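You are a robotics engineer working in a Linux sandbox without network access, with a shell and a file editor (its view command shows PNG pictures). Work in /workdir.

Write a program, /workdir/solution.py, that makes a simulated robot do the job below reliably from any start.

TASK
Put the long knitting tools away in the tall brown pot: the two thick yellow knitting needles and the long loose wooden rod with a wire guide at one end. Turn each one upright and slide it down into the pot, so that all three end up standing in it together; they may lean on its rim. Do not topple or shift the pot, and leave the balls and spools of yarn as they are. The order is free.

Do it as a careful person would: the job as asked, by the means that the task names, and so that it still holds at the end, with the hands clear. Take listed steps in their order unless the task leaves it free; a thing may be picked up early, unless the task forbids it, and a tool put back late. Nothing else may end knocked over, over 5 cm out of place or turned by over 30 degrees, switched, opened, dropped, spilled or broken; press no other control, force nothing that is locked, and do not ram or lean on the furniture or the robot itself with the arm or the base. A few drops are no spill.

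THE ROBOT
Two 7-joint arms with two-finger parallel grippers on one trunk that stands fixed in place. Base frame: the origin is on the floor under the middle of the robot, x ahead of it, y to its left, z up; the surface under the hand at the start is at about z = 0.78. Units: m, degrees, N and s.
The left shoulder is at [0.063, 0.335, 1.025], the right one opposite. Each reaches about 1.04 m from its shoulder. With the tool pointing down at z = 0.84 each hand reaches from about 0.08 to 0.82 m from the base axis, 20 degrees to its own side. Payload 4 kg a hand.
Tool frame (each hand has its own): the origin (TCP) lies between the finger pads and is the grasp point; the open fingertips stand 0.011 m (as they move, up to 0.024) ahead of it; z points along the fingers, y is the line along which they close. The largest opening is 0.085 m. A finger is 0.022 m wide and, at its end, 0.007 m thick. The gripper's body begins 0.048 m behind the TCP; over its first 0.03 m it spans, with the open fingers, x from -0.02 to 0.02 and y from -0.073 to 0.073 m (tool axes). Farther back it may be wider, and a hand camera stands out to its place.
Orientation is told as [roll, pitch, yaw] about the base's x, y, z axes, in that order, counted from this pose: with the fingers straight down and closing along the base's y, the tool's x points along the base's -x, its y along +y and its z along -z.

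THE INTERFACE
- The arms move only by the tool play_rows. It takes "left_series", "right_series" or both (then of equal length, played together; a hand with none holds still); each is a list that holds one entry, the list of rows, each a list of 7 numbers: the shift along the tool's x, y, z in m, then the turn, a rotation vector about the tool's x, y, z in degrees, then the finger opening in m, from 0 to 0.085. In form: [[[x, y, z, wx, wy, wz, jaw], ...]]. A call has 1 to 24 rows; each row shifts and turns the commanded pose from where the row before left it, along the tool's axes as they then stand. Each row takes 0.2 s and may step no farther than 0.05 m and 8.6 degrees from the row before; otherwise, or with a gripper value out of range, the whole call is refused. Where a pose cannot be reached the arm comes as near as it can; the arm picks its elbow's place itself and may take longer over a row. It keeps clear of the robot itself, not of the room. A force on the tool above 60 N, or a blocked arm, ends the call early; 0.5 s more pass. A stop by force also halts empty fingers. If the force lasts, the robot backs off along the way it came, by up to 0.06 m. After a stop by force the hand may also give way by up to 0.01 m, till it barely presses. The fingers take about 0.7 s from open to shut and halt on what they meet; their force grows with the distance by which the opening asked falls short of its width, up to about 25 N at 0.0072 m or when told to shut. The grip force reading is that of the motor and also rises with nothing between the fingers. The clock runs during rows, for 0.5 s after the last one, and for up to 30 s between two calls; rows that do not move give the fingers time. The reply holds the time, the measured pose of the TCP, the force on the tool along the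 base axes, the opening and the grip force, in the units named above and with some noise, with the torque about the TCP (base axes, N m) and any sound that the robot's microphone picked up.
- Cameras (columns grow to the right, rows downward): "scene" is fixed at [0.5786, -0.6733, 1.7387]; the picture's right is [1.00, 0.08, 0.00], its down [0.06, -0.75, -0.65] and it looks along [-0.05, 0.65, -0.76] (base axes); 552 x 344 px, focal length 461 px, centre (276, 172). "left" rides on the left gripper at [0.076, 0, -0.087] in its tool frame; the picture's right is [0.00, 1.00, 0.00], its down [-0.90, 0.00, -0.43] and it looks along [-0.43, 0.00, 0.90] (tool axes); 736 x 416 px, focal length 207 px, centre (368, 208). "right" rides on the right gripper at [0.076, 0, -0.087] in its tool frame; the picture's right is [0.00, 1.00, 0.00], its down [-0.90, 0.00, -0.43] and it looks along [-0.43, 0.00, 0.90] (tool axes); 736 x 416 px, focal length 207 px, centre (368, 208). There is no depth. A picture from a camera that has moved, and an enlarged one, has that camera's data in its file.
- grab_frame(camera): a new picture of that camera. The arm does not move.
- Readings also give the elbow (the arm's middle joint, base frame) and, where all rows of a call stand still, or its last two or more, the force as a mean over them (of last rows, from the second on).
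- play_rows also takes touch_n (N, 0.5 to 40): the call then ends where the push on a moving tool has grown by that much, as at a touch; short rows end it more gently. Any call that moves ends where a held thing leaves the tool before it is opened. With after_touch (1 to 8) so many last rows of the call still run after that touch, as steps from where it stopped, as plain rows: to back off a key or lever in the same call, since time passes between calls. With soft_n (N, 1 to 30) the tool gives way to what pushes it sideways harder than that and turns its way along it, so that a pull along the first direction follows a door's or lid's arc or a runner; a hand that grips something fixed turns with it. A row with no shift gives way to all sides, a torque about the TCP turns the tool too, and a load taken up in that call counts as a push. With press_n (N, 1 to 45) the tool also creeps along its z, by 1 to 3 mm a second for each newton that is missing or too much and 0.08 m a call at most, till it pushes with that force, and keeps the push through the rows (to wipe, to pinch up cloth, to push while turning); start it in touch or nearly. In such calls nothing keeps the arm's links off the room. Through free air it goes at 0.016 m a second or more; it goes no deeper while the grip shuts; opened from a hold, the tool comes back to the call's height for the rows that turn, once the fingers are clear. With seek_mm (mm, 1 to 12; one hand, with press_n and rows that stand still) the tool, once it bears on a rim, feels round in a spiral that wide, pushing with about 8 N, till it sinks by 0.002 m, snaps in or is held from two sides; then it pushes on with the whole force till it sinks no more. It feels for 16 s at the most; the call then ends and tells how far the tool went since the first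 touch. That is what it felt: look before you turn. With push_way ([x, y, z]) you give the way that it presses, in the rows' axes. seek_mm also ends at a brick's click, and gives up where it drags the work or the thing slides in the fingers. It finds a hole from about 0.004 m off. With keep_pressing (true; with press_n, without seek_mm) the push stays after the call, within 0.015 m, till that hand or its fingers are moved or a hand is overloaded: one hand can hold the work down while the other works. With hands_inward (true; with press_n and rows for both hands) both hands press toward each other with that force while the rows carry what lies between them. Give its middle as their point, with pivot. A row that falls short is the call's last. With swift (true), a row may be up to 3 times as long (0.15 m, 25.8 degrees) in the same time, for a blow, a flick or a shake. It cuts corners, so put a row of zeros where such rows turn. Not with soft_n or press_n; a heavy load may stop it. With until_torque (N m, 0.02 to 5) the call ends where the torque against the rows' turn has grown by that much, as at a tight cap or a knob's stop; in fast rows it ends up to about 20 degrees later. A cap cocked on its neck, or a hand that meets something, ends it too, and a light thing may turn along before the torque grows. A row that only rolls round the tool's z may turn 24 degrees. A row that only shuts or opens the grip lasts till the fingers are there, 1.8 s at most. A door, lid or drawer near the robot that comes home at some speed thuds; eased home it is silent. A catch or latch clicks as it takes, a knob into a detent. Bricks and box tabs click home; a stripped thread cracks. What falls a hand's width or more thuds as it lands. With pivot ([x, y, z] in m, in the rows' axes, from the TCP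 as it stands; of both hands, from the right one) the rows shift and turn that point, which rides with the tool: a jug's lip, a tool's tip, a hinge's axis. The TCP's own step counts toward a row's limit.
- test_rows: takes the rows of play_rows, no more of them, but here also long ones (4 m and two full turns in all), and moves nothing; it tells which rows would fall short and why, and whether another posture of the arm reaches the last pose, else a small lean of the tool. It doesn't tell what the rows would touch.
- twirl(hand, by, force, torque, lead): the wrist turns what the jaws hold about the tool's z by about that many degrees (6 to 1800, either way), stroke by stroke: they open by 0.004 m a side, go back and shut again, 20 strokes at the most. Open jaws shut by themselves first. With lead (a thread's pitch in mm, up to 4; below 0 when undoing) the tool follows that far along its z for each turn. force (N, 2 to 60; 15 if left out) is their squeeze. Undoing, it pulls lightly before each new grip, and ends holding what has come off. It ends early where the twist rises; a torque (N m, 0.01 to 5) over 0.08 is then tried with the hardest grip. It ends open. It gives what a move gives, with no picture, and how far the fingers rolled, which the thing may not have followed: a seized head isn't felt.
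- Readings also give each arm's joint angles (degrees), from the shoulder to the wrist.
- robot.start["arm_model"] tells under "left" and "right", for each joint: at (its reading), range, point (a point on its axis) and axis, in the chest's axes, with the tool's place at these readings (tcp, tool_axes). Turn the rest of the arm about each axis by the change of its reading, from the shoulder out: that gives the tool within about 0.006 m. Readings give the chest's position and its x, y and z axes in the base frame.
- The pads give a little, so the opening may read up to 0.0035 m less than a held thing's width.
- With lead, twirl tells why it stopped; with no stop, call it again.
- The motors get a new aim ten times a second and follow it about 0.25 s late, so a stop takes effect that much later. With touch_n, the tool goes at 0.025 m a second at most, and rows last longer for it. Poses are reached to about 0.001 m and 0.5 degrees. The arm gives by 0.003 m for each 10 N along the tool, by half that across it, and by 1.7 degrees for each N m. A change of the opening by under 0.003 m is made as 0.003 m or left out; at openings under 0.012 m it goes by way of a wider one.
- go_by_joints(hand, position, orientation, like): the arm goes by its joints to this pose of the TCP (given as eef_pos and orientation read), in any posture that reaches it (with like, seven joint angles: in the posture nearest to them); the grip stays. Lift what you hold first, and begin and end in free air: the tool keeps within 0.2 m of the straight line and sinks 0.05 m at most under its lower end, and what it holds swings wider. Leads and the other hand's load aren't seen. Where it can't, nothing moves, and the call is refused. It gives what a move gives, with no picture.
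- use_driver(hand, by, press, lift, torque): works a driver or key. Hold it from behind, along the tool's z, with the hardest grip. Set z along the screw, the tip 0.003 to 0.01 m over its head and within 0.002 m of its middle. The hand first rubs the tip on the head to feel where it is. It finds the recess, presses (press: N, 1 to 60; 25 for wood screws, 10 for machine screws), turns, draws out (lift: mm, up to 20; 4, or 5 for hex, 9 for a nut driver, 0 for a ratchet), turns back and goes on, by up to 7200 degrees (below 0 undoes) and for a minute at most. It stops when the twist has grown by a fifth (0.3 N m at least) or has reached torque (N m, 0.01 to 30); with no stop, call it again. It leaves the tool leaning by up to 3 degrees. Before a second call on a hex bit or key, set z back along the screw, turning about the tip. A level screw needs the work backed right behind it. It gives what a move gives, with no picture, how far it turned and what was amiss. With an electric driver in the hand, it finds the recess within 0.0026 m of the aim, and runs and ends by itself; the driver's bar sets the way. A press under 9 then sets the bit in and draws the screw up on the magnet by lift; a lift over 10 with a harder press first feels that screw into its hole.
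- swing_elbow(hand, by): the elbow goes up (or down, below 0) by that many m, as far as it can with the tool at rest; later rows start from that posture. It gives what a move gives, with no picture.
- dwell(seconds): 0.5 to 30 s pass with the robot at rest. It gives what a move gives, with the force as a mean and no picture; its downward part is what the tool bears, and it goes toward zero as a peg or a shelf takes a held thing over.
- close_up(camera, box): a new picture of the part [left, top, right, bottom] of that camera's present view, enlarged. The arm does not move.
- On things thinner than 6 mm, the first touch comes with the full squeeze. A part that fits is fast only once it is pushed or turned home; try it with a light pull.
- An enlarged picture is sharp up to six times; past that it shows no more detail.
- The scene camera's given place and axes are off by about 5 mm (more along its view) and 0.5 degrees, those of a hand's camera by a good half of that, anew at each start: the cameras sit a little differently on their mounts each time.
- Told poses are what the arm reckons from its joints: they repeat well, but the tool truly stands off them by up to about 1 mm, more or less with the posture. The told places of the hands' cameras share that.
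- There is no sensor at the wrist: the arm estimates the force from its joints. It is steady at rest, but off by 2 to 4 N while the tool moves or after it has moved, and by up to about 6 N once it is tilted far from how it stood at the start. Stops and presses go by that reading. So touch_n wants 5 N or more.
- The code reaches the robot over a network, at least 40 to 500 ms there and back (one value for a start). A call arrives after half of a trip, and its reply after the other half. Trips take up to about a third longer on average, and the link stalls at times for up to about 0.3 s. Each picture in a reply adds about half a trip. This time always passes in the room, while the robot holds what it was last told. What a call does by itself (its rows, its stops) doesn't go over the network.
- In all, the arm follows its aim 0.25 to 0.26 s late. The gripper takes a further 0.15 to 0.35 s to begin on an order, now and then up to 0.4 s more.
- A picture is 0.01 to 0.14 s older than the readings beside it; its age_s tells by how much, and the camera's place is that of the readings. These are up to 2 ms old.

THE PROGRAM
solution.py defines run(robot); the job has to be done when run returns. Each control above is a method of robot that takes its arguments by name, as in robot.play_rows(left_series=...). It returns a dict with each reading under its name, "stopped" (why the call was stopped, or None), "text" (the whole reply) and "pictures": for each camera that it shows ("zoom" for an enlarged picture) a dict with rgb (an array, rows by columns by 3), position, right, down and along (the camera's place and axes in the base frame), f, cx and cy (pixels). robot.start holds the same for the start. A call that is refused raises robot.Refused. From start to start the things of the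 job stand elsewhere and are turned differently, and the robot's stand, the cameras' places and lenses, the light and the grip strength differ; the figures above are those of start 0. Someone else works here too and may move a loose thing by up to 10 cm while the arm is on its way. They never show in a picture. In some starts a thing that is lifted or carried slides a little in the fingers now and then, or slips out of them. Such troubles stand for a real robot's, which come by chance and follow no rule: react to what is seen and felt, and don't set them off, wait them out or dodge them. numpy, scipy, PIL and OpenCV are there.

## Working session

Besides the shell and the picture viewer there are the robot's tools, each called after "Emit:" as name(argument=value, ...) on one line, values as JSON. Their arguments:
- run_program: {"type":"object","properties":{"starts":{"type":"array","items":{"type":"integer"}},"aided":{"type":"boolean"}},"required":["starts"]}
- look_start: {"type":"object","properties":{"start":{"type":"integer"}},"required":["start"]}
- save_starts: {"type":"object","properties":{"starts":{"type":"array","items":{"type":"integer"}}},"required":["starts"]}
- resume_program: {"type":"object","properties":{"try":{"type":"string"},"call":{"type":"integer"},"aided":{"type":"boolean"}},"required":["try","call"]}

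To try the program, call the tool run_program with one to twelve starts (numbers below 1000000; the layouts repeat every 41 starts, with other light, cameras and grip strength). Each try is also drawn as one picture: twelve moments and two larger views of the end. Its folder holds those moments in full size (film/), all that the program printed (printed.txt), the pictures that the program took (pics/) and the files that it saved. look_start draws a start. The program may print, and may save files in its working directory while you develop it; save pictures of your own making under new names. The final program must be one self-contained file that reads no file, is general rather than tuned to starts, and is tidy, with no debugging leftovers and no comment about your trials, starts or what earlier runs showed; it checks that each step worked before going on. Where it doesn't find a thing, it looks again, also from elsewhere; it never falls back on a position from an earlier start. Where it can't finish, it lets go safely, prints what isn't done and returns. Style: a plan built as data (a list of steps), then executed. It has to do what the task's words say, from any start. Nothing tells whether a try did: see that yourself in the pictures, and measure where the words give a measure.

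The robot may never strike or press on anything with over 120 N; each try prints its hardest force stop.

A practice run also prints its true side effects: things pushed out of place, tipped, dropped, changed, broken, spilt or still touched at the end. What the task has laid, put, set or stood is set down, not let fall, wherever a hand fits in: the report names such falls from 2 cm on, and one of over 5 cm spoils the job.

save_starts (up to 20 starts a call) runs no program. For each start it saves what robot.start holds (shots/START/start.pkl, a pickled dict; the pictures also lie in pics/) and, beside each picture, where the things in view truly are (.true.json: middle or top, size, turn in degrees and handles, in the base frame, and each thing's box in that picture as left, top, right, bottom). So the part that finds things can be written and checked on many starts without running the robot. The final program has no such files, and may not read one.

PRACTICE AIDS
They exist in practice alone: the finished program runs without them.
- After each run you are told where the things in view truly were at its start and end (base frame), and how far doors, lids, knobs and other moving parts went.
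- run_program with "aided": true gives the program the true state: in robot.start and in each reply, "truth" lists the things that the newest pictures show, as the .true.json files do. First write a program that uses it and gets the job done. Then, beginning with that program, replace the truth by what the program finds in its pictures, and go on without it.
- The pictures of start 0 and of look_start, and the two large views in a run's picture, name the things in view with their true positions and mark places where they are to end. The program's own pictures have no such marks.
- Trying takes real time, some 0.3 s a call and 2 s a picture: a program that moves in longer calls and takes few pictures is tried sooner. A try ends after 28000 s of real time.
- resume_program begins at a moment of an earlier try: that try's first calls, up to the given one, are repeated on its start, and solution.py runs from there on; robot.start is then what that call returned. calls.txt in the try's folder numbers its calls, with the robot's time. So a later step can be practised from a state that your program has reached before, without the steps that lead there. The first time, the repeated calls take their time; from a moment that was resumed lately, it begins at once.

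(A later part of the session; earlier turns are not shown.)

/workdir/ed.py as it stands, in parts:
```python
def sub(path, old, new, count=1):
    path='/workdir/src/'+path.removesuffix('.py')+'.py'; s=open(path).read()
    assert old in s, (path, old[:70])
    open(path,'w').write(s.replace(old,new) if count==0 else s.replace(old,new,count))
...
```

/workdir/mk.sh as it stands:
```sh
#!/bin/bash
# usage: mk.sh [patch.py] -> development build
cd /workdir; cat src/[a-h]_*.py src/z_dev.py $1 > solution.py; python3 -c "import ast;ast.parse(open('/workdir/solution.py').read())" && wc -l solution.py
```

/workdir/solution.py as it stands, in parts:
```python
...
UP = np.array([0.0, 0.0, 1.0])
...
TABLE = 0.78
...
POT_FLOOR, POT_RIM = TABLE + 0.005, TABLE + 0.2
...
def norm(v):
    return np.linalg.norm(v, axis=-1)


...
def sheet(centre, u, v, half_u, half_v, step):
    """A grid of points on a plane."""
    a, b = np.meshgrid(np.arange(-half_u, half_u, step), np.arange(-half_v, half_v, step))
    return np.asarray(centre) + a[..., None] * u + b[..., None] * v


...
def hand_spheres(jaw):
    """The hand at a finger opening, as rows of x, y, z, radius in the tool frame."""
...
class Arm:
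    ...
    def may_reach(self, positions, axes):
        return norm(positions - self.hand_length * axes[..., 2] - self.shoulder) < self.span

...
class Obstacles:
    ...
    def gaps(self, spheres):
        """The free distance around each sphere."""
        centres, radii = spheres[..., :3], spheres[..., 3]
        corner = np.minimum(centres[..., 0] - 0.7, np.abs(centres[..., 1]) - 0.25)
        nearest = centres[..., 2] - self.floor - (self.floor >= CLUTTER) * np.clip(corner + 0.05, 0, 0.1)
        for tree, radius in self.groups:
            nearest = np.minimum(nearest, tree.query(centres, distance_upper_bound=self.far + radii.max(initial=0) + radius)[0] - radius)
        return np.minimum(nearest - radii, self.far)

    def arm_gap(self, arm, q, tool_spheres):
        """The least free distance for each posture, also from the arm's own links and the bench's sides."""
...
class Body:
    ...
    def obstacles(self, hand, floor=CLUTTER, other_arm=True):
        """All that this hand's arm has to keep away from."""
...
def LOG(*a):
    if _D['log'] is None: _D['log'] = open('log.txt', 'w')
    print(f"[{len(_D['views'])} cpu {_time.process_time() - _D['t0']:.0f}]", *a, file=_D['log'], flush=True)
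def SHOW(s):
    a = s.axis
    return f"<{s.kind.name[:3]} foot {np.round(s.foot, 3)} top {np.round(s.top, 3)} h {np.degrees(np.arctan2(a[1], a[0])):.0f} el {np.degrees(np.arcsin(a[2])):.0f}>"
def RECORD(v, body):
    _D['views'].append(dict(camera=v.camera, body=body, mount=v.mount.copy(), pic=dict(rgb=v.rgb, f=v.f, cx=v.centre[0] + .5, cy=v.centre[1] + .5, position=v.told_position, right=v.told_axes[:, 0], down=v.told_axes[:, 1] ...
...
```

```bash
cd /workdir && sed -n 122,160p src/e_find.py; cat src/f_body.py src/g_plan.py
```

```text
def apart_from(view, points, radius, others):
    """Which points do not run into other tools in this picture."""
    rays, apart = unit(points - view.position), np.ones(len(points), bool)
    for stick in others:
        spots = between(stick.foot, stick.top, 0.003) - view.position
        angles = np.sqrt(np.clip(2 - 2 * rays @ unit(spots).T, 0, None))
        apart &= (angles - (radius + stick.kind.radius) / norm(spots)).min(1) > 1.5 / view.f
    return apart


def evidence(views, kind, points, others=(), wider=0.0):
    """For points on a line: how much the pictures show a tool there, and how well they can tell (both 0 to 1)."""
    total, count, axis = np.zeros(len(points)), np.zeros(len(points)), unit(points[-1] - points[0])
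    for view in views:
        seen, sight = view.sees(points), points - view.position
        if seen.any():
            seen &= apart_from(view, points, kind.radius, others)
            shown = contrasts(view, kind, points, axis, (-0.0015, 0, 0.0015), wider).max(1)
            sideways = np.minimum(norm(np.cross(unit(sight), axis)) / 0.4, 1)
            weight = seen * (sideways * np.minimum(kind.radius * view.f / norm(sight), 2)) ** 2
            total, count = total + weight * np.clip(2 * shown - 0.3, 0, 1), count + weight
    return total / np.maximum(count, 1e-6), np.minimum(count / 3, 1)


def is_gone(views, stick, others):
    """Whether the pictures show that the tool is not at its place."""
    stick = fitted(views, stick, others)
    shown, weight = evidence(views, stick.kind, between(stick.foot, stick.top, 0.003), others)
    return (shown - 0.25) @ weight < -3


def placed(views, stick, others, play):
    """The tool slid along its line to where it is seen best, and a score that is high if it is seen to end there."""
    step, kind, beyond = 0.003, stick.kind, 20
    size, spare = round(kind.length / step) + 1, round(play / step)
    reach = np.arange(size + 2 * (spare + beyond))
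    points = stick.middle + np.outer((reach - reach.mean()) * step, stick.axis)
# ---------------------------------------------------------------- moving and looking

class Body:
    """The robot, with what it knows of its own state and of the things around it."""

    def __init__(self, robot):
        self.robot, self.now = robot, robot.start
        self.arms = {hand: Arm(robot.start, hand) for hand in HANDS}
        self.jaw = {hand: OPEN for hand in HANDS}
        self.load = {hand: None for hand in HANDS}
        self.calibration = Calibration()
        self.pot, self.standing = None, []
        self.slipped = []  # the kinds of the tools that were lost, and may have dropped into the pot
        self.reserved = {hand: [] for hand in HANDS}  # the room that an arm is about to need

    def pose(self, hand):
        turned = Rotation.from_euler("xyz", self.now[hand + "_orientation"], degrees=True).as_matrix()
        return np.array(self.now[hand + "_eef_pos"]), turned @ TOOL_AT_REST

    def joints(self, hand):
        return np.array(self.now[hand + "_joint angles"])

    def width(self, hand):
        return self.now[hand + "_width"]

    def tool_spheres(self, hand):
        spheres, load = hand_spheres(self.width(hand)), self.load[hand]
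        return spheres if load is None else np.vstack([spheres, load.spheres(0.012)])

    def arm_spheres(self, hand, tool_spheres):
        arm = self.arms[hand]
        links = arm.spheres(self.joints(hand), tool_spheres)[0, :arm.UPPER + arm.FORE]
        column = [(*(arm.shoulder - drop * UP), 0.058) for drop in (0.07, 0.14, 0.21)]
        return np.vstack([links, column, carried(tool_spheres, *self.pose(hand))])

    def pot_spheres(self):
        wall = (POT_OUTER + POT_INNER) / 2 * heading(np.arange(0, 360, 6))
        return np.array([(*(self.pot + spot + z * UP), 0.002) for spot in wall
                         for z in between([TABLE], [POT_RIM - 0.002], 0.006)[:, 0]])

    def obstacles(self, hand, floor=CLUTTER, other_arm=True):
        """All that this hand's arm has to keep away from."""
        parts = [[(0.0, 0.0, z, 0.05) for z in np.arange(TABLE, 1.9, 0.03)]]
        if other_arm:
            parts += [self.arm_spheres(other(hand), self.tool_spheres(other(hand))) + (0, 0, 0, 0.02),
                      *self.reserved[other(hand)]]
        if self.pot is not None:
            parts += [self.pot_spheres()] + [stick.spheres(0.004) for stick in self.standing]
            if self.slipped:
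                parts.append([(*(self.pot + (POT_RIM + 0.12) * UP), 0.12)])
        return Obstacles(np.vstack(parts), floor if self.pot is not None else POT_RIM + 0.1)

    def _took(self, hand, reply):
        """Takes in a reply and checks that a held tool is still there."""
        self.now = reply
        load = self.load[hand]
        if load is not None and self.width(hand) < load.kind.radius:
            self.load[hand] = None
            self.slipped.append(load.kind)
            raise Setback(f"the {load.kind.name} slipped out of the {hand} hand")
        return reply["stopped"]

    def play(self, hand, poses, **options):
        """Leads the tool through poses by rows; returns why it was stopped, if it was."""
        trail = [self.pose(hand), *poses]
        rows = [[*(r0.T @ (p1 - p0)), *Rotation.from_matrix(r0.T @ r1).as_rotvec(degrees=True), self.jaw[hand]]
                for (p0, r0), (p1, r1) in zip(trail, trail[1:])]
        for first in range(0, len(rows), 24):
            series = {hand + "_series": [np.array(rows[first:first + 24]).tolist()]}
            stopped = self._took(hand, self.robot.play_rows(**series, **options))
            if stopped:
                return stopped
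        return None

    def move(self, hand, position, axes, step=0.03):
        """A straight move that has to arrive."""
        stopped = self.play(hand, poses_between(self.pose(hand), (position, axes), step))
        if stopped or norm(self.pose(hand)[0] - position) > 0.008:
            raise Setback(f"the {hand} hand did not arrive ({stopped or 'it fell short'})")

    def feel(self, hand, position, axes, step):
        """A straight move that ends at a touch; returns the distance that is left."""
        self.play(hand, poses_between(self.pose(hand), (position, axes), step), touch_n=6)
        return norm(self.pose(hand)[0] - position)

    def grip(self, hand, opening):
        self.jaw[hand] = opening
        self.play(hand, [self.pose(hand)] * 2)

    def gap_function(self, hand):
        arm, around, tool = self.arms[hand], self.obstacles(hand), self.tool_spheres(hand)
        return lambda q: around.arm_gap(arm, q, tool)

    def travel(self, hand, goals):
        """Goes through free air to the first of these postures that has a clear way; returns its index."""
        arm, gap_of = self.arms[hand], self.gap_function(hand)
        for index, goal in enumerate(goals[:6]):
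            way = joint_way(arm, self.joints(hand), goal, gap_of)
            if way is not None:
                for a, b in zip([self.joints(hand), *way], way):
                    pieces = np.linspace(a, b, int(np.abs(b - a).max() / 50) + 2)
                    for begin, end in zip(pieces, pieces[1:]):
                        self._piece(hand, begin, end)
                return index
        raise Setback(f"no clear way for the {hand} arm")

    def _piece(self, hand, begin, end):
        """A straight piece in joint space; one that the robot refuses is made in halves, or by rows if it is short."""
        (position,), (axes,), (places,), _ = self.arms[hand].forward(end)
        with warnings.catch_warnings(action="ignore"):
            orientation = Rotation.from_matrix(axes @ TOOL_AT_REST).as_euler("xyz", degrees=True)
        try:
            self._took(hand, self.robot.go_by_joints(hand=hand, position=position.tolist(),
                                                     orientation=orientation.tolist(), like=end.tolist()))
        except self.robot.Refused:
            print("REFUSED", hand, begin, end)  # DEV
            if np.abs(end - begin).max() > 7:
                self._piece(hand, begin, (begin + end) / 2)
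                self._piece(hand, (begin + end) / 2, end)
            else:
                self.move(hand, position, axes)
        elbow_miss = norm(self.now[hand + "_elbow"] - places[3])
        LOG("elbow miss", elbow_miss, self.joints(hand) - end) if elbow_miss > 0.03 else 0  # DEV
        if self.now["stopped"] or elbow_miss > 0.15:
            raise Setback(f"the {hand} arm did not arrive ({self.now['stopped'] or 'it took another posture'})")

    def view_of(self, picture, hand):
        body = np.vstack([self.arm_spheres(h, hand_spheres(self.width(h))) for h in HANDS])
        view = View(picture, hand, self.calibration.mounts[hand], body)
        view.pot = self.pot
        RECORD(view, body)  # DEV
        return view

    def picture(self, hand, targets=None):
        """A new picture; with target points, an enlarged one of the part that shows them."""
        if targets is None:
            return self.view_of(self.robot.grab_frame(camera=hand)["pictures"][hand], hand)
        lens, (position, axes) = self.robot.start["pictures"][hand], self.pose(hand)
        size = np.array(np.shape(lens["rgb"])[1::-1])
        slopes = in_camera((targets - position) @ axes, self.calibration.mounts[hand])
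        pixels = np.clip(slopes * lens["f"] + (lens["cx"], lens["cy"]), 0, size)
        half = size / 2 * np.clip(np.max(np.ptp(pixels, axis=0) / size) + 0.03, 0.3, 1)
        middle = np.clip((pixels.min(0) + pixels.max(0)) / 2, half, size - half)
        box = np.round([*(middle - half), *(middle + half)]).astype(int).tolist()
        return self.view_of(self.robot.close_up(camera=hand, box=box)["pictures"]["zoom"], hand)

    def pictures_in_a_row(self, hand, way, targets=None):
        """Three pictures, from the present place and from either side of it; the middle one is taken last."""
        position, axes = self.pose(hand)
        views = []
        for side in (-1, 1, 0):
            self.move(hand, position + side * STEREO * way, axes, step=0.045)
            self.play(hand, [self.pose(hand)])
            views.append(self.picture(hand, targets))
        return [views[0], views[2], views[1]]

    def aim(self, hand, eyes, targets, costs, sidestep=0.0):
        """Takes the hand's camera to the handiest of these places from which it sees the target points, with room
        for a step to either side."""
        arm, now, gap_of = self.arms[hand], self.joints(hand), self.gap_function(hand)
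        eyes, centre = np.reshape(eyes, (-1, 3)), np.mean(targets, 0)
        own = hand_spheres(self.width(hand))
        others = self.arm_spheres(other(hand), hand_spheres(self.width(other(hand))))
        poses, fees = [], []
        for eye, cost in zip(eyes, np.broadcast_to(costs, len(eyes))):
            rays = unit(targets - eye)
            hidden = np.mean(range_to_spheres(eye, rays, others) < norm(targets - eye))
            for roll in range(0, 360, 45):
                lens = frame(centre - eye, UP + 0.01 * heading(0)) @ turn(UP, roll) @ turn((0, 1, 0), -10)
                axes = lens @ turn((0, 1, 0), CAMERA_PITCH)
                local = rays @ lens
                shown = ((np.abs(local[:, 0]) < 0.95 * local[:, 2]) & (np.abs(local[:, 1]) < 1.6 * local[:, 2])
                         & np.isinf(range_to_spheres(CAMERA_PLACE, rays @ axes, own)))
                poses.append((eye - axes @ CAMERA_PLACE, axes))
                fees.append(cost + 5 * (1 - shown.mean() + hidden))
        positions, axes = map(np.array, zip(*poses))
        index, q = arm.postures(positions, axes, now)
        if not len(q):
            raise Setback(f"no place for the {hand} camera")
        gap = gap_of(q)
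        cost = np.array(fees)[index] + arm.strain(q) + norm(q - now) / 200 - 8 * gap + 100 * lack(gap, 0.06)
        best = np.argsort(cost)[:150]
        positions, axes = positions[index[best]], axes[index[best]]
        aside = sidestep * unit(np.cross(UP, centre - positions))
        trails, smooth = arm.follow(q[best], [(positions + side * aside, axes) for side in (-1, 0, 1)])
        self.travel(hand, q[best][smooth & (gap_of(trails).min(1) > 0.025)][::2])
        self._took(hand, self.robot.dwell(seconds=0.5))


def other(hand):
    return HANDS[hand == "left"]


# ---------------------------------------------------------------- choosing grasps and ways into the pot

@dataclass(eq=False)
class Grasp:
    stick: Stick
    position: np.ndarray
    axes: np.ndarray
    style: tuple  # tilt, side and hold, as held_as takes them
    low: bool  # the fingertips have to come down to the surface
    cost: float
    hand: str = None
    postures: np.ndarray = None  # from which the approach can begin


def held_as(kind, tilt, side, hold, depth):
    """A tool in the hand's frame. The hand tilts towards its foot, with the camera on that side or the other."""
    axis = -np.array([side * np.cos(np.radians(tilt)), 0, np.sin(np.radians(tilt))])
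    top = depth * UP + hold * axis
    return Stick(kind, top - kind.length * axis, top)


def stood(load, axes, foot, towards):
    """The poses, least turned from the given axes, that put the load's foot at a place and point it at another."""
    now, wanted = axes @ load.axis, unit(towards - foot)
    swing = np.cross(now, wanted)
    turns = Rotation.from_rotvec(unit(swing) * np.arctan2(norm(swing), wanted @ now)[..., None]).as_matrix()
    return foot - turns @ axes @ load.foot, turns @ axes


def withdrawn(load, position, axes, distance):
    """The hand's place after backing away from a tool that it has let go."""
    return position - distance * axes @ frame(load.axis, UP)[:, 0]


def upright_ways(body, hand, load):
    """Postures that hold the load upright over the pot and can lower it, as trails of postures with their costs."""
    arm = body.arms[hand]
    axes = frame(UP, heading(np.arange(0, 360, 15))) @ frame(load.axis, UP).T
    hover = body.pot + (POT_RIM + HOVER) * UP - axes @ load.foot
    index, q = arm.postures(hover, axes, body.joints(hand))
    if not len(q):
        return np.zeros((0, 1, 7)), np.zeros(0)
    hover, axes = hover[index], axes[index]
    bottom = hover - (POT_RIM + HOVER - POT_FLOOR) * UP
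    places = [*np.linspace(hover, bottom, 7)[1:], *(withdrawn(load, bottom, axes, d) for d in (0.04, 0.08))]
    trails, smooth = arm.follow(q, [(place, axes) for place in places])
    gap = body.obstacles(hand, TABLE + 0.05, other_arm=False).arm_gap(arm, trails, hand_spheres(0.04)).min(1)
    usable = smooth & (gap > 0.012)
    return trails[usable], (arm.strain(trails).max(1) + 30 * lack(gap, 0.04))[usable]


def grasp_options(stick, things):
    """Grasps on a lying tool that keep the fingers off the things around it."""
    kind, options = stick.kind, []
    lowest, around = min(stick.foot[2], stick.top[2]) - kind.radius, Obstacles(things, 0.0, 0.02)
    floor, tool = lowest if lowest < TABLE + 0.02 else TABLE + 0.01, hand_spheres(kind.opening)
    depths = np.array([0.008, 0.013, FINGERTIP - 0.002 - kind.radius / 2])
    for lying, tilt, side, roll, hold in itertools.product([stick] if kind.guide else [stick, stick.reversed()], TILTS,
                                                           (1, -1), (0, -12, 12, -24, 24, -36, 36), kind.holds):
        load = held_as(kind, tilt, side, hold, 0.0)
        axes = frame(lying.axis, turn(lying.axis, roll) @ -UP) @ frame(load.axis, UP).T
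        places = lying.top - axes @ load.top - np.outer(depths, axes[:, 2])
        spheres = carried(tool, places - np.multiply.outer((0, 0.015, 0.035, 0.06), axes[:, 2])[:, None], axes)
        height, gap = (spheres[0, ..., 2] - tool[:, 3]).min(1) - floor, around.gaps(spheres).min((0, 2))
        costs = 50 * depths + (0, 0, 0.6) + 80 * lack(gap, 0.016) + 80 * lack(height, 0.009)
        best = np.argmin(np.where((height > -0.0005) & (gap > 0.003), costs, np.inf))
        if height[best] > -0.0005 and gap[best] > 0.003:
            cost = (costs[best] + 1.5 * (lying is not stick) - 0.1 * side + abs(roll) / 120
                    + 3 * abs(hold - np.median(kind.holds)) + 3 * lack(-axes[2, 2], 0.6))
            options.append(Grasp(lying, places[best], axes, (tilt, side, hold), best == 2, cost))
    return options


def approach_costs(body, hand, grasps, sidestep):
    """Postures for the start of these grasps' approaches: which grasp each is for, the posture, and its cost."""
    arm, now, tool = body.arms[hand], body.joints(hand), hand_spheres(OPEN)
    ends, axes = np.array([grasp.position for grasp in grasps]), np.array([grasp.axes for grasp in grasps])
    starts = ends - 0.14 * axes[..., 2]
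    lowest = (carried(tool, starts, axes)[..., 2] - tool[:, 3]).min(1) - sidestep * np.abs(axes[:, 2, 1])
    starts += lack(lowest, CLUTTER + 0.04)[:, None] * UP
    index, q = arm.postures(starts, axes, now)
    if not len(q):
        return []
    starts, ends, axes = starts[index], ends[index], axes[index]
    places = [starts + side * sidestep * axes[..., 1] for side in (-1, 0, 1, 0) if sidestep]
    places += [*np.linspace(starts, ends - NEAR * axes[..., 2], 4)[1:], *(ends + z * UP for z in (0, 0.06, 0.12, 0.18))]
    trails, smooth = arm.follow(q, [(place, axes) for place in places])
    gap = body.obstacles(hand, TABLE - 0.05, other_arm=False).arm_gap(arm, trails, tool).min(1)
    costs = arm.strain(trails).max(1) + norm(q - now) / 300 + 40 * lack(gap, 0.04)
    return [(grasps[index[i]], q[i], costs[i]) for i in np.flatnonzero(smooth & (gap > 0.015))]


def best_grasp(body, near_hand, stick, things, failed, sidestep):
    """The handiest grasp on a lying tool from which it can also be stood in the pot, or None.
    `things` are spheres; `sidestep` is the room for pictures that is wanted where the approach begins."""
    things = np.vstack([*things, body.pot_spheres(), *(standing.spheres() for standing in body.standing)])
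    common, found = grasp_options(stick, things), []
    for hand in sorted(HANDS, key=lambda hand: hand != near_hand):
        @functools.cache
        def ahead(tilt, side, hold):
            return upright_ways(body, hand, held_as(stick.kind, tilt, side, hold, 0.013))[1].min(initial=np.inf)

        options = [replace(grasp, hand=hand) for grasp in common if body.arms[hand].may_reach(grasp.position, grasp.axes)]
        for grasp in options:
            grasp.cost += near_hand == other(hand)
            grasp.cost += 1.5 * sum(bad.hand == hand and norm(grasp.position - bad.position) < 0.025 for bad in failed)
        options.sort(key=lambda grasp: grasp.cost)
        for first in range(0, len(options), 40):
            if found and options[first].cost > found[0][2] - 0.3:
                break
            for grasp, q, cost in approach_costs(body, hand, options[first:first + 40], sidestep):
                if not found or grasp.cost + cost < found[0][2] + 0.5:
                    total = grasp.cost + cost + ahead(*grasp.style)
                    found = sorted(found + [(grasp, q, total)] * bool(np.isfinite(total)), key=lambda way: way[2])
    if not found:
        return None
    best = found[0][0]
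    LOG("grasp", best.hand, best.style, "low" * int(best.low), "down", round(-best.axes[2, 2], 2), "own", round(best.cost, 2), "total", round(found[0][2], 2), found[0][1])  # DEV
    best.postures = np.array([q for grasp, q, _ in found if grasp is best])
    return best


def hindrance_for(body, kinds):
    """A function that tells how much tools that lean in given directions hinder the hands that bring these kinds."""
    sides = [np.zeros((1, 3))]
    for kind, hand in itertools.product(set(kinds), HANDS):
        trails, _ = upright_ways(body, hand, held_as(kind, 0 if kind is ROD else 25, 1, np.median(kind.holds), 0.013))
        sides += [-unit(level(body.arms[hand].forward(trails[:, 0])[1][..., 2]))] if len(trails) else []
    return lambda leans: np.mean(np.clip(unit(leans) @ np.vstack(sides).T + 0.3, 0, 1) ** 2, 1)


def way_in(body, hand, later):
    """Where the held tool's foot is to stand, where it is to pass the mouth and where it is to lean, counted from
    the pot's axis, or None. It leaves room for the kinds that come later."""
    arm, load, (_, axes) = body.arms[hand], body.load[hand], body.pose(hand)
    kind, hindrance = load.kind, hindrance_for(body, later)
    spots = sheet((0, 0, 0), heading(0), heading(90), 0.03, 0.03, 0.004).reshape(-1, 3)
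    spots = spots[norm(spots) < POT_INNER - kind.knob - 0.008]
    feet, mouths = np.repeat(spots, len(spots), 0) + POT_FLOOR * UP, np.tile(spots, (len(spots), 1)) + POT_RIM * UP
    lines = body.pot + np.linspace(feet, feet + 2.2 * (mouths - feet), 40)
    room = np.min([POT_INNER - norm(level(feet)), POT_INNER - 0.006 - norm(level(mouths)),
                   *(stick.distance(lines).min(0) - stick.kind.radius for stick in body.standing)], 0) - kind.knob
    falls = -unit(level(feet))  # a tool comes to rest on the side opposite its foot
    apart = np.min([np.ones(len(feet)), *(norm(falls - unit(level(stick.axis))) for stick in body.standing)], 0)
    merit = (np.minimum(room, 0.014) - 0.08 * norm(level(mouths)) - 0.025 * hindrance(falls)
             + 0.3 * np.minimum(apart, 0.7) * norm(level(feet)))
    cells = np.round(np.hstack([feet, mouths]) / 0.012)[np.argsort(-merit)]
    chosen = np.argsort(-merit)[np.sort(np.unique(cells, axis=0, return_index=True)[1])[:40]]

    ring = (POT_INNER - kind.radius - 0.007) * heading(np.arange(0, 360, 20)) + POT_RIM * UP
    line, rest, share = np.array(list(itertools.product(chosen, range(len(ring)), (1, 2)))).T
    feet, mouths, room, merit = feet[line], mouths[line], room[line], merit[line]
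    rests = mouths + (ring[rest] - mouths) / share[:, None]
    rises = [feet + s * (mouths - feet) for s in (1.1, 0.9, 0.7, 0.5, 0.3, 0.15, 0.0)]
    poses = [stood(load, axes, body.pot + foot, body.pot + foot + mouths - feet) for foot in rises]
    poses += [stood(load, axes, body.pot + feet, body.pot + mouths + s * (rests - mouths)) for s in (0.35, 0.7, 1.0)]
    load_gap = np.full(len(feet), 0.005)
    if body.standing:
        sticks = Obstacles(np.vstack([stick.spheres(0.003) for stick in body.standing]), 0.0, 0.005)
        load_gap = np.min([sticks.gaps(carried(load.spheres(0.012), *pose)).min(1) for pose in poses[4:]], 0)
    lean = level(rests - feet)
    merit = merit + 1.5 * load_gap + 0.25 * np.sum(lean * falls[line], 1) - 0.015 * hindrance(lean)
    poses += [(withdrawn(load, *poses[-1], d), poses[-1][1]) for d in (0.03, 0.06, 0.09)]

    best = np.argsort(-merit)[:300]
    trails, smooth = arm.follow(np.tile(body.joints(hand), (len(best), 1)), [(p[best], r[best]) for p, r in poses])
    gap = body.obstacles(hand, TABLE + 0.03, other_arm=False).arm_gap(arm, trails[:, 3:], hand_spheres(kind.opening)).min(1)
    total = merit[best] + 0.6 * np.minimum(gap, 0.022) - 0.003 * arm.strain(trails).max(1)
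    total[~smooth | (gap < 0.004) | (room[best] < 0.001)] = -np.inf
    if np.isinf(total.max()):
        return None
    pick = best[np.argmax(total)]
    LOG("way in", feet[pick], mouths[pick], rests[pick], "room", room[pick], load_gap[pick], gap[np.argmax(total)])  # DEV
    return feet[pick], mouths[pick], rests[pick]
```

```bash
cd /workdir && cat src/h_job.py src/z_dev.py
```

```text
# ---------------------------------------------------------------- the job

class Job:
    """The steps of the work. Each checks its outcome and raises Setback if that is not as it should be."""

    def __init__(self, robot):
        self.body = Body(robot)
        self.lying, self.things, self.failed = [], [], []
        self.overview, self.first_seen = [], []  # the last survey's pictures, and the tools as they lay then
        self.counted = dict.fromkeys(KINDS, 0)  # the most of each kind that were seen in the pot together
        self.looks = self.searches = 0
        self.target = self.grasp = self.entry = None

    def missing(self):
        """The kinds of the tools that were not put into the pot."""
        return [kind for kind in KINDS for _ in range(kind.count - len(of_kind(kind, self.body.standing)))]

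    def unseen(self):
        """The kinds of the tools that were put into the pot, but not seen there."""
        return [kind for kind in KINDS for _ in of_kind(kind, self.body.standing)[self.counted[kind]:]]

    @property
    def hand(self):
        return self.grasp.hand

    def held(self):
        return self.body.load[self.hand].moved(*self.body.pose(self.hand))

    def hold(self, stick):
        self.body.load[self.hand] = stick.seen_from(*self.body.pose(self.hand))

    # ---- looking

    def learn_from(self, views):
        calibration = self.body.calibration
        if len(calibration.known) < 14:
            for view in views:
                calibration.add(view)
            calibration.solve()

    def locate_pot(self, views, anywhere=False):
        body = self.body
        pot = find_pot(views, None if anywhere else body.pot)
        if pot is None:
            raise Setback("the pot was not found")
        if body.pot is not None:
            body.standing = [stick.moved(pot - body.pot) for stick in body.standing]
        body.pot = pot
        for view in views:
            view.pot = pot
        LOG("pot", pot)  # DEV

    def count_standing(self, views, held=()):
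        """Looks in the pot for the tools that may have got there; one that is hidden there keeps its old place."""
        body, standing = self.body, []
        for kind in KINDS:
            hidden, elsewhere = of_kind(kind, body.standing), of_kind(kind, [*self.lying, *held])
            wanted = min(len(hidden) + body.slipped.count(kind), kind.count - len(elsewhere))
            seen = find_standing(views, kind, wanted, [*held, *standing], hidden, body.pot) if wanted else []
            for stick in seen[:len(hidden)]:
                hidden.remove(min(hidden, key=stick.offset))
            self.counted[kind] = max(self.counted[kind], len(seen))
            standing += (seen + hidden)[:wanted]
        body.standing = standing
        LOG("standing", *(SHOW(stick) for stick in standing), list(self.counted.values()))  # DEV

    def over_pot(self, *rings):
        """Points on rings round the pot's axis, each given by its height over the rim and its radius."""
        spokes = heading(np.arange(0, 360, 90))
        return np.vstack([self.body.pot + (POT_RIM + height) * UP + radius * spokes for height, radius in rings])

    def pot_pictures(self, hand, height):
        """Three pictures of the pot and of what is over it, up to a height."""
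        way = unit(np.cross(UP, self.body.pot - self.body.pose(hand)[0]))
        return self.body.pictures_in_a_row(hand, way, self.over_pot((-0.02, 0.13), (height, 0.1)))

    def face_pot(self, hand, height, eye_height, avoided):
        """Brings a camera to the pot's side, if it can so that it does not look along the avoided directions."""
        self.looks += 1
        sides = heading(np.arange(0, 360, 20) + 7 * self.looks)
        eyes = np.vstack([distance * sides + (POT_RIM + eye_height * distance / 0.25) * UP for distance in (0.25, 0.31)])
        costs = np.repeat((0, 0.3), len(sides)) + np.tile(2 * np.sum((unit(level(avoided)) @ sides.T) ** 4, 0), 2)
        targets = self.over_pot((0, 0.06), (0.1, 0.08), (height, 0.05))
        self.body.aim(hand, self.body.pot + eyes, targets, costs, STEREO)

    def side_pictures(self, hand, earlier):
        """Pictures of the pot from a new side, and from so low that the tools show against the room."""
        self.face_pot(hand, 0.2, 0.07, [view.position - self.body.pot for view in earlier])
        return self.pot_pictures(hand, 0.22)

    def bench_pictures(self):
        """Looks over the bench with both hands, from other places each time."""
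        body, views = self.body, []
        jitter = 0.06 * min(self.looks, 1) * heading(137 * self.looks)
        self.looks += 1
        for hand, side in zip(HANDS, (1, -1)):
            for eye, middle in (((0.72, 0.2, 1.2), (0.82, 0, 0.8)), ((0.48, 0.28, 1.28), (0.45, -0.03, 0.85))):
                eyes = np.multiply(eye, (1, side, 1)) + jitter + np.outer((0, 0.06, 0.12), (0, side, 0.7))
                area = sheet(np.multiply(middle, (1, side, 1)), heading(0), heading(90), 0.22, 0.22, 0.109)
                with contextlib.suppress(Setback):
                    body.aim(hand, eyes, area.reshape(-1, 3), (0, 0.3, 0.6))
                views.append(body.picture(hand))
        return views

    def look_about(self, kind):
        """Looks on the bench for the tools of a kind that were not seen in the pot."""
        body, wanted = self.body, kind.count - self.counted[kind]
        found = find_lying(self.overview, kind, wanted, self.lying + body.standing) if wanted else []
        self.lying += [footed(self.overview, stick) for stick in found]
        for stick in of_kind(kind, body.standing)[kind.count - len(found):]:
            body.standing.remove(stick)

    def survey(self):
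        """Finds the pot, the tools that lie about and those that stand in it. The rod is looked for first, so that
        it is not taken for a needle."""
        body, first, views = self.body, not self.looks, []
        self.lying, self.things, self.grasp = [], [], None
        if first:
            views = [body.view_of(body.robot.start["pictures"][hand], hand) for hand in HANDS]
            body.pot = find_pot(views)
        self.overview = views = views + self.bench_pictures()
        self.learn_from(views)
        self.locate_pot(views, anywhere=True)
        self.look_about(ROD)
        if not first:
            self.count_standing(views + self.side_pictures(HANDS[int(body.pot[1] > 0)], views[-1:]))
        self.look_about(NEEDLE)
        self.first_seen = list(self.lying)
        LOG("lying", *(SHOW(stick) for stick in self.lying))  # DEV
        self.searches = self.searches + 1 if len(self.lying) < len(self.missing()) else 0
        if self.searches and (self.searches < 3 or not self.lying):
            raise Setback("not all of the tools were found")
        body.slipped.clear()

    def park(self, hand):
        """Takes a hand out to its own side."""
        now = self.body.joints(hand)
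        goal = np.array([*PARKED, np.clip(now[6], -140, 140)])
        if np.abs(goal - now).max() > 8:
            self.body.travel(hand, [goal])

    # ---- taking a tool

    def choose(self, kind):
        """Picks the uppermost of the lying tools of a kind, and a hand for it."""
        def burden(stick):
            return sum(stick.lies_under(lying) for lying in self.lying if lying is not stick), -stick.middle[2]

        self.plan_grasp(min(of_kind(kind, self.lying), key=burden), None, STEREO)

    def plan_grasp(self, stick, near_hand, sidestep):
        things = [*self.things, *(lying.spheres(0.004) for lying in self.lying if lying is not stick)]
        grasp = best_grasp(self.body, near_hand, stick, things, self.failed, sidestep)
        if grasp is None:
            raise Setback(f"no grasp on the {stick.kind.name} was found")
        self.target, self.grasp = stick, grasp

    def look_closely(self):
        """Measures the chosen tool and what lies around it, and settles the grasp."""
        body = self.body
        for _ in range(3):
            old, kind, hand = self.target, self.target.kind, self.hand
            self.park(other(hand))
            body.travel(hand, self.grasp.postures)
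            views = body.pictures_in_a_row(hand, self.grasp.axes[:, 1])
            self.learn_from(views[::2])
            alike = of_kind(kind, self.lying)
            rest = [stick for stick in self.lying if stick.kind is not kind] + body.standing
            found = find_lying(views, kind, len(alike), rest, alike, (old.middle, heading(0), heading(90), 0.33, 0.33))
            new = self.renew(views, alike, found).get(old)
            LOG("close", *(SHOW(stick) for stick in found))  # DEV
            if new is None:
                raise Setback(f"the {kind.name} is no longer where it was")
            self.things = [surface_near(views, self.grasp.position, self.lying)]
            self.plan_grasp(new, hand, 0.0)
            around = self.grasp.position + 0.04 * heading(np.arange(0, 360, 60))
            if views[1].sees(around).mean() > 0.8 and norm(self.grasp.position - views[1].position) < 0.36:
                return self.park(other(self.hand))
            self.plan_grasp(new, self.hand, STEREO)
        raise Setback(f"the {kind.name} could not be seen well")

    def renew(self, views, known, found):
        """Replaces the known tools by the nearest of those found anew."""
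        renewed, used = {}, []
        for old, new in sorted(itertools.product(known, found), key=lambda pair: pair[0].offset(pair[1])):
            if old not in renewed and new not in used and old.offset(new) < 0.16:
                used.append(new)
                others = sorted(self.first_seen, key=new.offset)[1:]
                renewed[old] = footed(views, fitted(views + self.overview, new, others).towards(old.axis), 0.55)
        self.lying = [renewed.get(stick, stick) for stick in self.lying]
        return renewed

    def take(self):
        """Comes close, checks that the tool is still there, feels its way down and shuts the fingers."""
        body, grasp, hand = self.body, self.grasp, self.hand
        stick, kind = grasp.stick, grasp.stick.kind
        body.travel(hand, grasp.postures)
        body.jaw[hand] = kind.opening
        if body.feel(hand, grasp.position - NEAR * grasp.axes[:, 2], grasp.axes, 0.02) > 0.005:
            raise Setback(f"the {hand} hand met something on its way to the {kind.name}")
        others, views = [lying for lying in self.lying if lying is not self.target], [body.picture(hand)]
        seen, score = placed(views, fitted(views, stick, others, 0.008), others, 0.12)
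        LOG("recheck", round(score, 2), seen.foot - stick.foot, seen.top - stick.top)  # DEV
        if score < stick.least or norm(seen.middle - stick.middle) > 0.035:
            raise Setback(f"the {kind.name} has moved")
        body.feel(hand, grasp.position - 0.008 * grasp.low * UP, grasp.axes, 0.004)
        LOG("left", body.pose(hand)[0] - grasp.position, stick.distance(body.pose(hand)[0]))  # DEV
        if stick.distance(body.pose(hand)[0]) > FINGERTIP + 0.004 * grasp.low:
            raise Setback(f"the {hand} hand met something near the {kind.name}")
        if body.now["stopped"]:
            body.move(hand, body.pose(hand)[0] + 0.002 * UP, grasp.axes)
        body.grip(hand, 0.0)
        LOG("width", body.width(hand))  # DEV
        if not kind.radius < body.width(hand) < 2 * kind.radius + 0.004:
            raise Setback(f"the fingers did not close on the {kind.name}")
        self.hold(stick.pinched(*body.pose(hand)))
        self.lying = others

    def lift(self):
        body, hand = self.body, self.hand
        position, axes = body.pose(hand)
        spheres = carried(body.tool_spheres(hand), position, axes)
        rise = CLUTTER + 0.05 - np.min(spheres[:, 2] - spheres[:, 3])
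        body.move(hand, position + 0.03 * UP, axes, step=0.008)
        body.move(hand, position + max(rise, 0.05) * UP, axes, step=0.02)

    # ---- standing it in the pot

    def carry(self):
        """Turns the tool upright and brings it over the pot."""
        body, hand = self.body, self.hand
        trails, costs = upright_ways(body, hand, body.load[hand])
        trails = trails[np.argsort(costs + norm(trails[:, 0] - body.joints(hand)) / 400)]
        trail = trails[body.travel(hand, trails[:, 0])]
        body.reserved[hand] = list(body.arms[hand].spheres(trail, hand_spheres(0.04)) + (0, 0, 0, 0.02))

    def watch(self):
        """The other hand measures the pot, what stands in it, and how the tool sits in the fingers."""
        body, hand = self.body, self.hand
        for _ in range(5):
            try:
                if self.measure_over_pot():
                    return
                self.park(other(hand))
                self.carry()
            except Setback as trouble:
                if body.load[hand] is None:
                    raise
                print(f"Looking again: {trouble}.")
        raise Setback("the tool could not be brought over the pot")

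    def measure_over_pot(self):
        """Returns whether the held tool hangs ready over the pot."""
        body, (position, axes) = self.body, self.body.pose(self.hand)
        self.face_pot(other(self.hand), 0.3, 0.19, [np.cross(UP, axes[:, 1])])
        views = self.pot_pictures(other(self.hand), position[2] - POT_RIM)
        self.locate_pot(views)
        seen = find_held(views, self.held(), position, axes, body.standing)
        if seen is None:
            raise Setback("the tool in the hand was not seen")
        LOG("held", SHOW(seen), seen.foot - self.held().foot, seen.top - self.held().top)  # DEV
        self.hold(seen)
        if any(is_gone(views, stick, [seen]) for stick in body.standing):
            self.count_standing(views, [seen])
        return norm(level(seen.foot - body.pot)) < 0.06 and seen.axis[2] > 0.96 and seen.foot[2] > POT_RIM + 0.02

    def glance(self):
        """One more picture from the watching hand; returns how far the tool's foot has strayed from the pot since."""
        body, expected = self.body, self.held()
        position, axes = body.pose(self.hand)
        views = [body.picture(other(self.hand), self.over_pot((-0.02, 0.13), (position[2] - POT_RIM, 0.1)))]
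        before = expected.foot - body.pot
        try:
            self.locate_pot(views)
        except Setback:
            return np.inf
        seen, score = placed(views, pivoted(views, expected, body.standing, axes[:, 1]), body.standing, 0.03)
        LOG("glance", round(score, 2), seen.foot - expected.foot, seen.top - expected.top)  # DEV
        if score < expected.least:
            return np.inf
        self.hold(seen.slid(expected.foot, 0))
        return norm(level(self.held().foot - body.pot - before))

    def on_the_way_in(self, height):
        """The hand's pose with the tool on its planned line, the foot at a height."""
        foot, mouth, _ = self.entry
        place = self.body.pot + foot + (mouth - foot) * (height - POT_FLOOR) / (POT_RIM - POT_FLOOR)
        return stood(self.body.load[self.hand], self.body.pose(self.hand)[1], place, place + mouth - foot)

    def lower(self):
        """Slides the tool down to the floor of the pot; if that fails, draws it out and measures anew."""
        body, hand = self.body, self.hand
        later = self.missing()
        later.remove(self.target.kind)
        for _ in range(4):
            self.entry = way_in(body, hand, later)
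            if self.entry is None:
                break
            if self.slide_down():
                return
            self.draw_out()
            self.watch()
        raise Setback("no way into the pot was found")

    def draw_out(self):
        """Raises a tool that hangs in the pot or close over it."""
        (position, axes), held = self.body.pose(self.hand), self.held()
        rise = POT_RIM + HOVER - held.foot[2]
        if held.upright and rise > 0.01:
            self.body.move(self.hand, position + held.axis * rise / held.axis[2], axes, 0.015)

    def slide_down(self):
        """Returns whether the tool has come to stand on the pot's floor."""
        body, hand = self.body, self.hand
        body.move(hand, *self.on_the_way_in(POT_RIM + 0.03), step=0.015)
        if self.glance() > 0.008:
            return False
        body.move(hand, *self.on_the_way_in(POT_RIM + 0.025), step=0.01)
        if body.feel(hand, *self.on_the_way_in(POT_RIM - 0.03), 0.01) > 0.005 or self.glance() > 0.016:
            return False
        for height, step in ((POT_RIM - 0.035, 0.005), (POT_FLOOR + 0.03, 0.01), (POT_FLOOR - 0.04, 0.003)):
            if body.feel(hand, *self.on_the_way_in(height), step) > 0.005:
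                break
        LOG("down", self.held().foot - body.pot)  # DEV
        return bool(body.now["stopped"]) and self.held().foot[2] < POT_FLOOR + 0.045

    def let_go(self):
        """Leans the tool towards the rim, opens the fingers and backs away."""
        body, hand = self.body, self.hand
        self.hold(self.held().slid(self.held().at_height(POT_FLOOR), 0))
        load, foot = body.load[hand], self.held().foot + 0.002 * UP
        aims = np.linspace(self.held().at_height(POT_RIM), body.pot + self.entry[2], 8)
        body.play(hand, list(zip(*stood(load, body.pose(hand)[1], foot, aims))))
        body.standing.append(self.held())
        body.load[hand] = None
        body.grip(hand, load.kind.opening)
        position, axes = body.pose(hand)
        body.move(hand, withdrawn(load, position, axes, 0.09), axes, step=0.01)
        body.reserved[hand] = []
        body.grip(hand, OPEN)

    def confirm(self):
        """Checks that the pot still stands and that one more tool is in it, from several sides if need be."""
        views = self.pot_pictures(other(self.hand), 0.22)
        self.locate_pot(views)
        views.append(self.body.picture(self.hand))
        self.count_standing(views)
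        for hand in (self.hand, other(self.hand)):
            if self.unseen():
                views = views[-2:] + self.side_pictures(hand, views[-2:])
                self.count_standing(views)
        if self.unseen():
            raise Setback("not all that was put in is seen to stand in the pot")

    # ---- after a setback, and at the end

    def make_safe(self):
        """Lays a tool that is still held back where it was taken, and lifts the hands out of the clutter."""
        body = self.body
        body.reserved = {hand: [] for hand in HANDS}
        for hand in HANDS:
            if body.load[hand] is not None:
                self.lay_back()
            position, axes = body.pose(hand)
            at_pot = body.pot is not None and norm(position - body.pot - (POT_RIM + 0.12) * UP) < 0.15
            if at_pot or position[2] < CLUTTER + 0.05:
                body.grip(hand, max(body.jaw[hand], NEEDLE.opening))
                back = position - 0.06 * axes[:, 2]
                body.feel(hand, back, axes, 0.01)
                body.feel(hand, level(back) + (POT_RIM + 0.32 if at_pot else CLUTTER + 0.1) * UP, axes, 0.02)
            if body.jaw[hand] < OPEN:
                body.grip(hand, OPEN)

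    def lay_back(self):
        body, grasp, hand = self.body, self.grasp, self.hand
        arm, load = body.arms[hand], body.load[hand]
        position, axes = stood(load, grasp.axes, grasp.stick.foot, grasp.stick.top)
        self.draw_out()
        if body.pose(hand)[0][2] > CLUTTER + 0.05:
            self.park(other(hand))
            _, q = arm.postures(level(position) + (CLUTTER + 0.13) * UP, axes, grasp.postures[0])
            body.travel(hand, q[np.argsort(arm.strain(q) + norm(q - grasp.postures[0]) / 100)])
        body.feel(hand, position + 0.002 * UP, axes, 0.01)
        body.load[hand] = None

    def clear_hands(self):
        for hand in HANDS:
            self.park(hand)


def plan_for(job):
    """The steps for the tools that lie about. The rod comes last, since its wires would be in the needles' way;
    it also waits while one needle may still be hidden by the other."""
    needles, rods, steps = of_kind(NEEDLE, job.lying), of_kind(ROD, job.lying), []
    for stick in needles if 0 < len(needles) < job.missing().count(NEEDLE) else needles + rods:
        steps += [(job.choose, stick.kind), (job.look_closely,), (job.take,), (job.lift,), (job.carry,),
                  (job.watch,), (job.lower,), (job.let_go,), (job.confirm,)]
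    return steps


def run(robot):
    job, troubles = Job(robot), (Setback, robot.Refused, ValueError, IndexError, cv2.error)
    for _ in range(12):
        try:
            job.make_safe()
            job.survey()
            for step, *arguments in plan_for(job):
                LOG("STEP", step.__name__, job.body.now["clock"])  # DEV
                step(*arguments)
        except troubles as trouble:
            print(f"Setback: {trouble}.")
            LOG("ERROR", _tb.format_exc()) if not isinstance(trouble, Setback) else 0  # DEV
            job.failed += [job.grasp] * (job.grasp is not None)
            if job.searches > 4:
                break
        else:
            if not job.missing():
                break
    for step in (job.make_safe, job.clear_hands):
        with contextlib.suppress(*troubles):
            step()
    for kind in job.missing():
        print(f"Not done: a {kind.name} is not in the pot.")
    for kind in job.unseen():
        print(f"Not sure: a {kind.name} was stood in the pot, but was not seen there afterwards.")
    if not job.missing() and not job.unseen():
        print("All three tools stand in the pot.")


import pickle as _pickle, time as _time, traceback as _tb
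np.set_printoptions(precision=4, suppress=True, linewidth=220)
_D = dict(views=[], t0=_time.process_time(), log=None, job=None)
def LOG(*a):
    if _D['log'] is None: _D['log'] = open('log.txt', 'w')
    print(f"[{len(_D['views'])} cpu {_time.process_time() - _D['t0']:.0f}]", *a, file=_D['log'], flush=True)
def SHOW(s):
    a = s.axis
    return f"<{s.kind.name[:3]} foot {np.round(s.foot, 3)} top {np.round(s.top, 3)} h {np.degrees(np.arctan2(a[1], a[0])):.0f} el {np.degrees(np.arcsin(a[2])):.0f}>"
def RECORD(v, body):
    _D['views'].append(dict(camera=v.camera, body=body, mount=v.mount.copy(), pic=dict(rgb=v.rgb, f=v.f, cx=v.centre[0] + .5, cy=v.centre[1] + .5, position=v.told_position, right=v.told_axes[:, 0], down=v.told_axes[:, 1], along=v.told_axes[:, 2]), now={k: x for k, x in _D['job'].body.now.items() if k != 'pictures'}))
_run, _init, _sinit, _took0 = run, Job.__init__, Setback.__init__, Body._took
def _job_init(self, robot):
    _init(self, robot); _D['job'] = self
    if 'PATCH' in globals(): PATCH(self)
Job.__init__ = _job_init
def _setback_init(self, *a):
    _sinit(self, *a); LOG('SETBACK', *a)
Setback.__init__ = _setback_init
def _took(self, hand, reply):
    if reply['stopped']: LOG('stopped', hand, reply['clock'], reply['stopped'][:150], reply[hand + '_wrist_force'])
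    return _took0(self, hand, reply)
Body._took = _took
def run(robot):
    try: _run(robot)
    except Exception:
        LOG(_tb.format_exc()); raise
    finally:
        LOG('END', _D['job'].body.now['clock'])
        _pickle.dump(dict(views=_D['views'], start={k: x for k, x in robot.start.items() if k != 'pictures'}), open('rec.pkl', 'wb'))
```

```bash
cd /workdir && cp -r src src_bak5 && for f in src/[a-h]_*.py; do sed '/# DEV$/d' $f | awk -v f=$f 'length>120{print f": "length": "$0}'; done; cat ed.py; which pyflakes flake8 pycodestyle; python3 -c "import pyflakes" 
```

```text
src/c_arm.py: 137:             nearest = np.minimum(nearest, tree.query(centres, distance_upper_bound=self.far + radii.max(initial=0) + radius)[0] - radius)
src/d_view.py: 125:         walled = [(share > 0) & (share < 1) & (eye[2] + share * sight[..., 2] < POT_RIM - 0.002) for share in (enter, leave)]
src/d_view.py: 127:             outer, inner = (cv2.remap(grey, np.float32(points + shifts + s * outward), None, cv2.INTER_CUBIC) for s in (1, -1))
src/e_find.py: 121:     points, shifts = stick.foot + np.outer(shares, stick.top - stick.foot), sheet((0, 0), *np.eye(2), 0.025, 0.008, step)
src/g_plan.py: 122:         options = [replace(grasp, hand=hand) for grasp in common if body.arms[hand].may_reach(grasp.position, grasp.axes)]
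src/g_plan.py: 124:     gap = body.obstacles(hand, TABLE + 0.03, other_arm=False).arm_gap(arm, trails[:, 3:], hand_spheres(kind.opening)).min(1)
src/h_job.py: 121:         eyes = np.vstack([distance * sides + (POT_RIM + eye_height * distance / 0.25) * UP for distance in (0.25, 0.31)])
def sub(path, old, new, count=1):
    path='/workdir/src/'+path.removesuffix('.py')+'.py'; s=open(path).read()
    assert old in s, (path, old[:70])
    open(path,'w').write(s.replace(old,new) if count==0 else s.replace(old,new,count))
def cut(path, a, b, new):
    path='/workdir/src/'+path.removesuffix('.py')+'.py'; s=open(path).read(); i=s.index(a); j=s.index(b,i) if b else len(s)
    open(path,'w').write(s[:i]+new+s[j:])which: no pyflakes in (/usr/local/sbin:/usr/local/bin:/usr/sbin:/usr/bin:/sbin:/bin)
which: no flake8 in (/usr/local/sbin:/usr/local/bin:/usr/sbin:/usr/bin:/sbin:/bin)
which: no pycodestyle in (/usr/local/sbin:/usr/local/bin:/usr/sbin:/usr/bin:/sbin:/bin)
Traceback (most recent call last):
  File "<string>", line 1, in <module>
    import pyflakes
ModuleNotFoundError: No module named 'pyflakes'
```

```bash
cd /workdir && cat > e_tidy.py <<'EOF'
from ed import *
sub('c_arm', """        for tree, radius in self.groups:
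            nearest = np.minimum(nearest, tree.query(centres, distance_upper_bound=self.far + radii.max(initial=0) + radius)[0] - radius)
""", """        for tree, radius in self.groups:
            distances, _ = tree.query(centres, distance_upper_bound=self.far + radii.max(initial=0) + radius)
            nearest = np.minimum(nearest, distances - radius)
""")
sub('d_view', """        walled = [(share > 0) & (share < 1) & (eye[2] + share * sight[..., 2] < POT_RIM - 0.002) for share in (enter, leave)]
""", """        walled = [(share > 0) & (share < 1) & (eye[2] + share * sight[..., 2] < POT_RIM - 0.002)
                  for share in (enter, leave)]
""")
sub('d_view', """            outer, inner = (cv2.remap(grey, np.float32(points + shifts + s * outward), None, cv2.INTER_CUBIC) for s in (1, -1))
""", """            outer, inner = (cv2.remap(grey, np.float32(points + shifts + step), None, cv2.INTER_CUBIC)
                            for step in (outward, -outward))
""")
sub('e_find', """    points, shifts = stick.foot + np.outer(shares, stick.top - stick.foot), sheet((0, 0), *np.eye(2), 0.025, 0.008, step)
""", """    points = stick.foot + np.outer(shares, stick.top - stick.foot)
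    shifts = sheet((0, 0), *np.eye(2), 0.025, 0.008, step)
""")
sub('g_plan', """        options = [replace(grasp, hand=hand) for grasp in common if body.arms[hand].may_reach(grasp.position, grasp.axes)]
""", """        arm = body.arms[hand]
        options = [replace(grasp, hand=hand) for grasp in common if arm.may_reach(grasp.position, grasp.axes)]
""")
sub('g_plan', """    gap = body.obstacles(hand, TABLE + 0.03, other_arm=False).arm_gap(arm, trails[:, 3:], hand_spheres(kind.opening)).min(1)
""", """    around = body.obstacles(hand, TABLE + 0.03, other_arm=False)
    gap = around.arm_gap(arm, trails[:, 3:], hand_spheres(kind.opening)).min(1)
""")
sub('h_job', """        eyes = np.vstack([distance * sides + (POT_RIM + eye_height * distance / 0.25) * UP for distance in (0.25, 0.31)])
""", """        eyes = np.vstack([scale * (0.25 * sides + eye_height * UP) + POT_RIM * UP for scale in (1, 1.24)])
""")
sub('h_job', "norm(seen.middle - stick.middle) > 0.035", "norm(seen.middle - stick.middle) > 0.04")
EOF
python3 e_tidy.py && cat > mkfinal.sh <<'EOF'
#!/bin/bash
cd /workdir; cat src/[a-h]_*.py | sed '/# DEV$/d' > solution.py
python3 - <<'PY'
import ast,re
s=open('/workdir/solution.py').read().rstrip('\n')+'\n'
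open('/workdir/solution.py','w').write(s)
t=ast.parse(s)
print(len(s.splitlines()),'lines; longest',max(map(len,s.splitlines())))
names=[n.name for n in ast.walk(t) if isinstance(n,(ast.FunctionDef,ast.ClassDef))]
names+=[x.id for n in t.body if isinstance(n,ast.Assign) for tg in n.targets for x in ast.walk(tg) if isinstance(x,ast.Name)]
print('unused:',[n for n in set(names) if len(re.findall(r'\b'+n+r'\b',s))<2 and not n.startswith('__')])
print('leftovers:',re.findall(r'\b(LOG|SHOW|RECORD|DEV|_tb|open\(|pickle|truth)\b',s))
for f in ast.walk(t):
    if isinstance(f,ast.FunctionDef):
        st={x.id for x in ast.walk(f) if isinstance(x,ast.Name) and isinstance(x.ctx,ast.Store)}|{a.arg for a in f.args.args}
        ld={x.id for x in ast.walk(f) if isinstance(x,ast.Name) and isinstance(x.ctx,ast.Load)}
        u=st-ld-{'_','self'}
        if u: print('unused locals',f.name,u)
PY
EOF
chmod +x mkfinal.sh && ./mkfinal.sh && ./mk.sh
```

```text
1737 lines; longest 120
unused: []
leftovers: []
1790 solution.py
```

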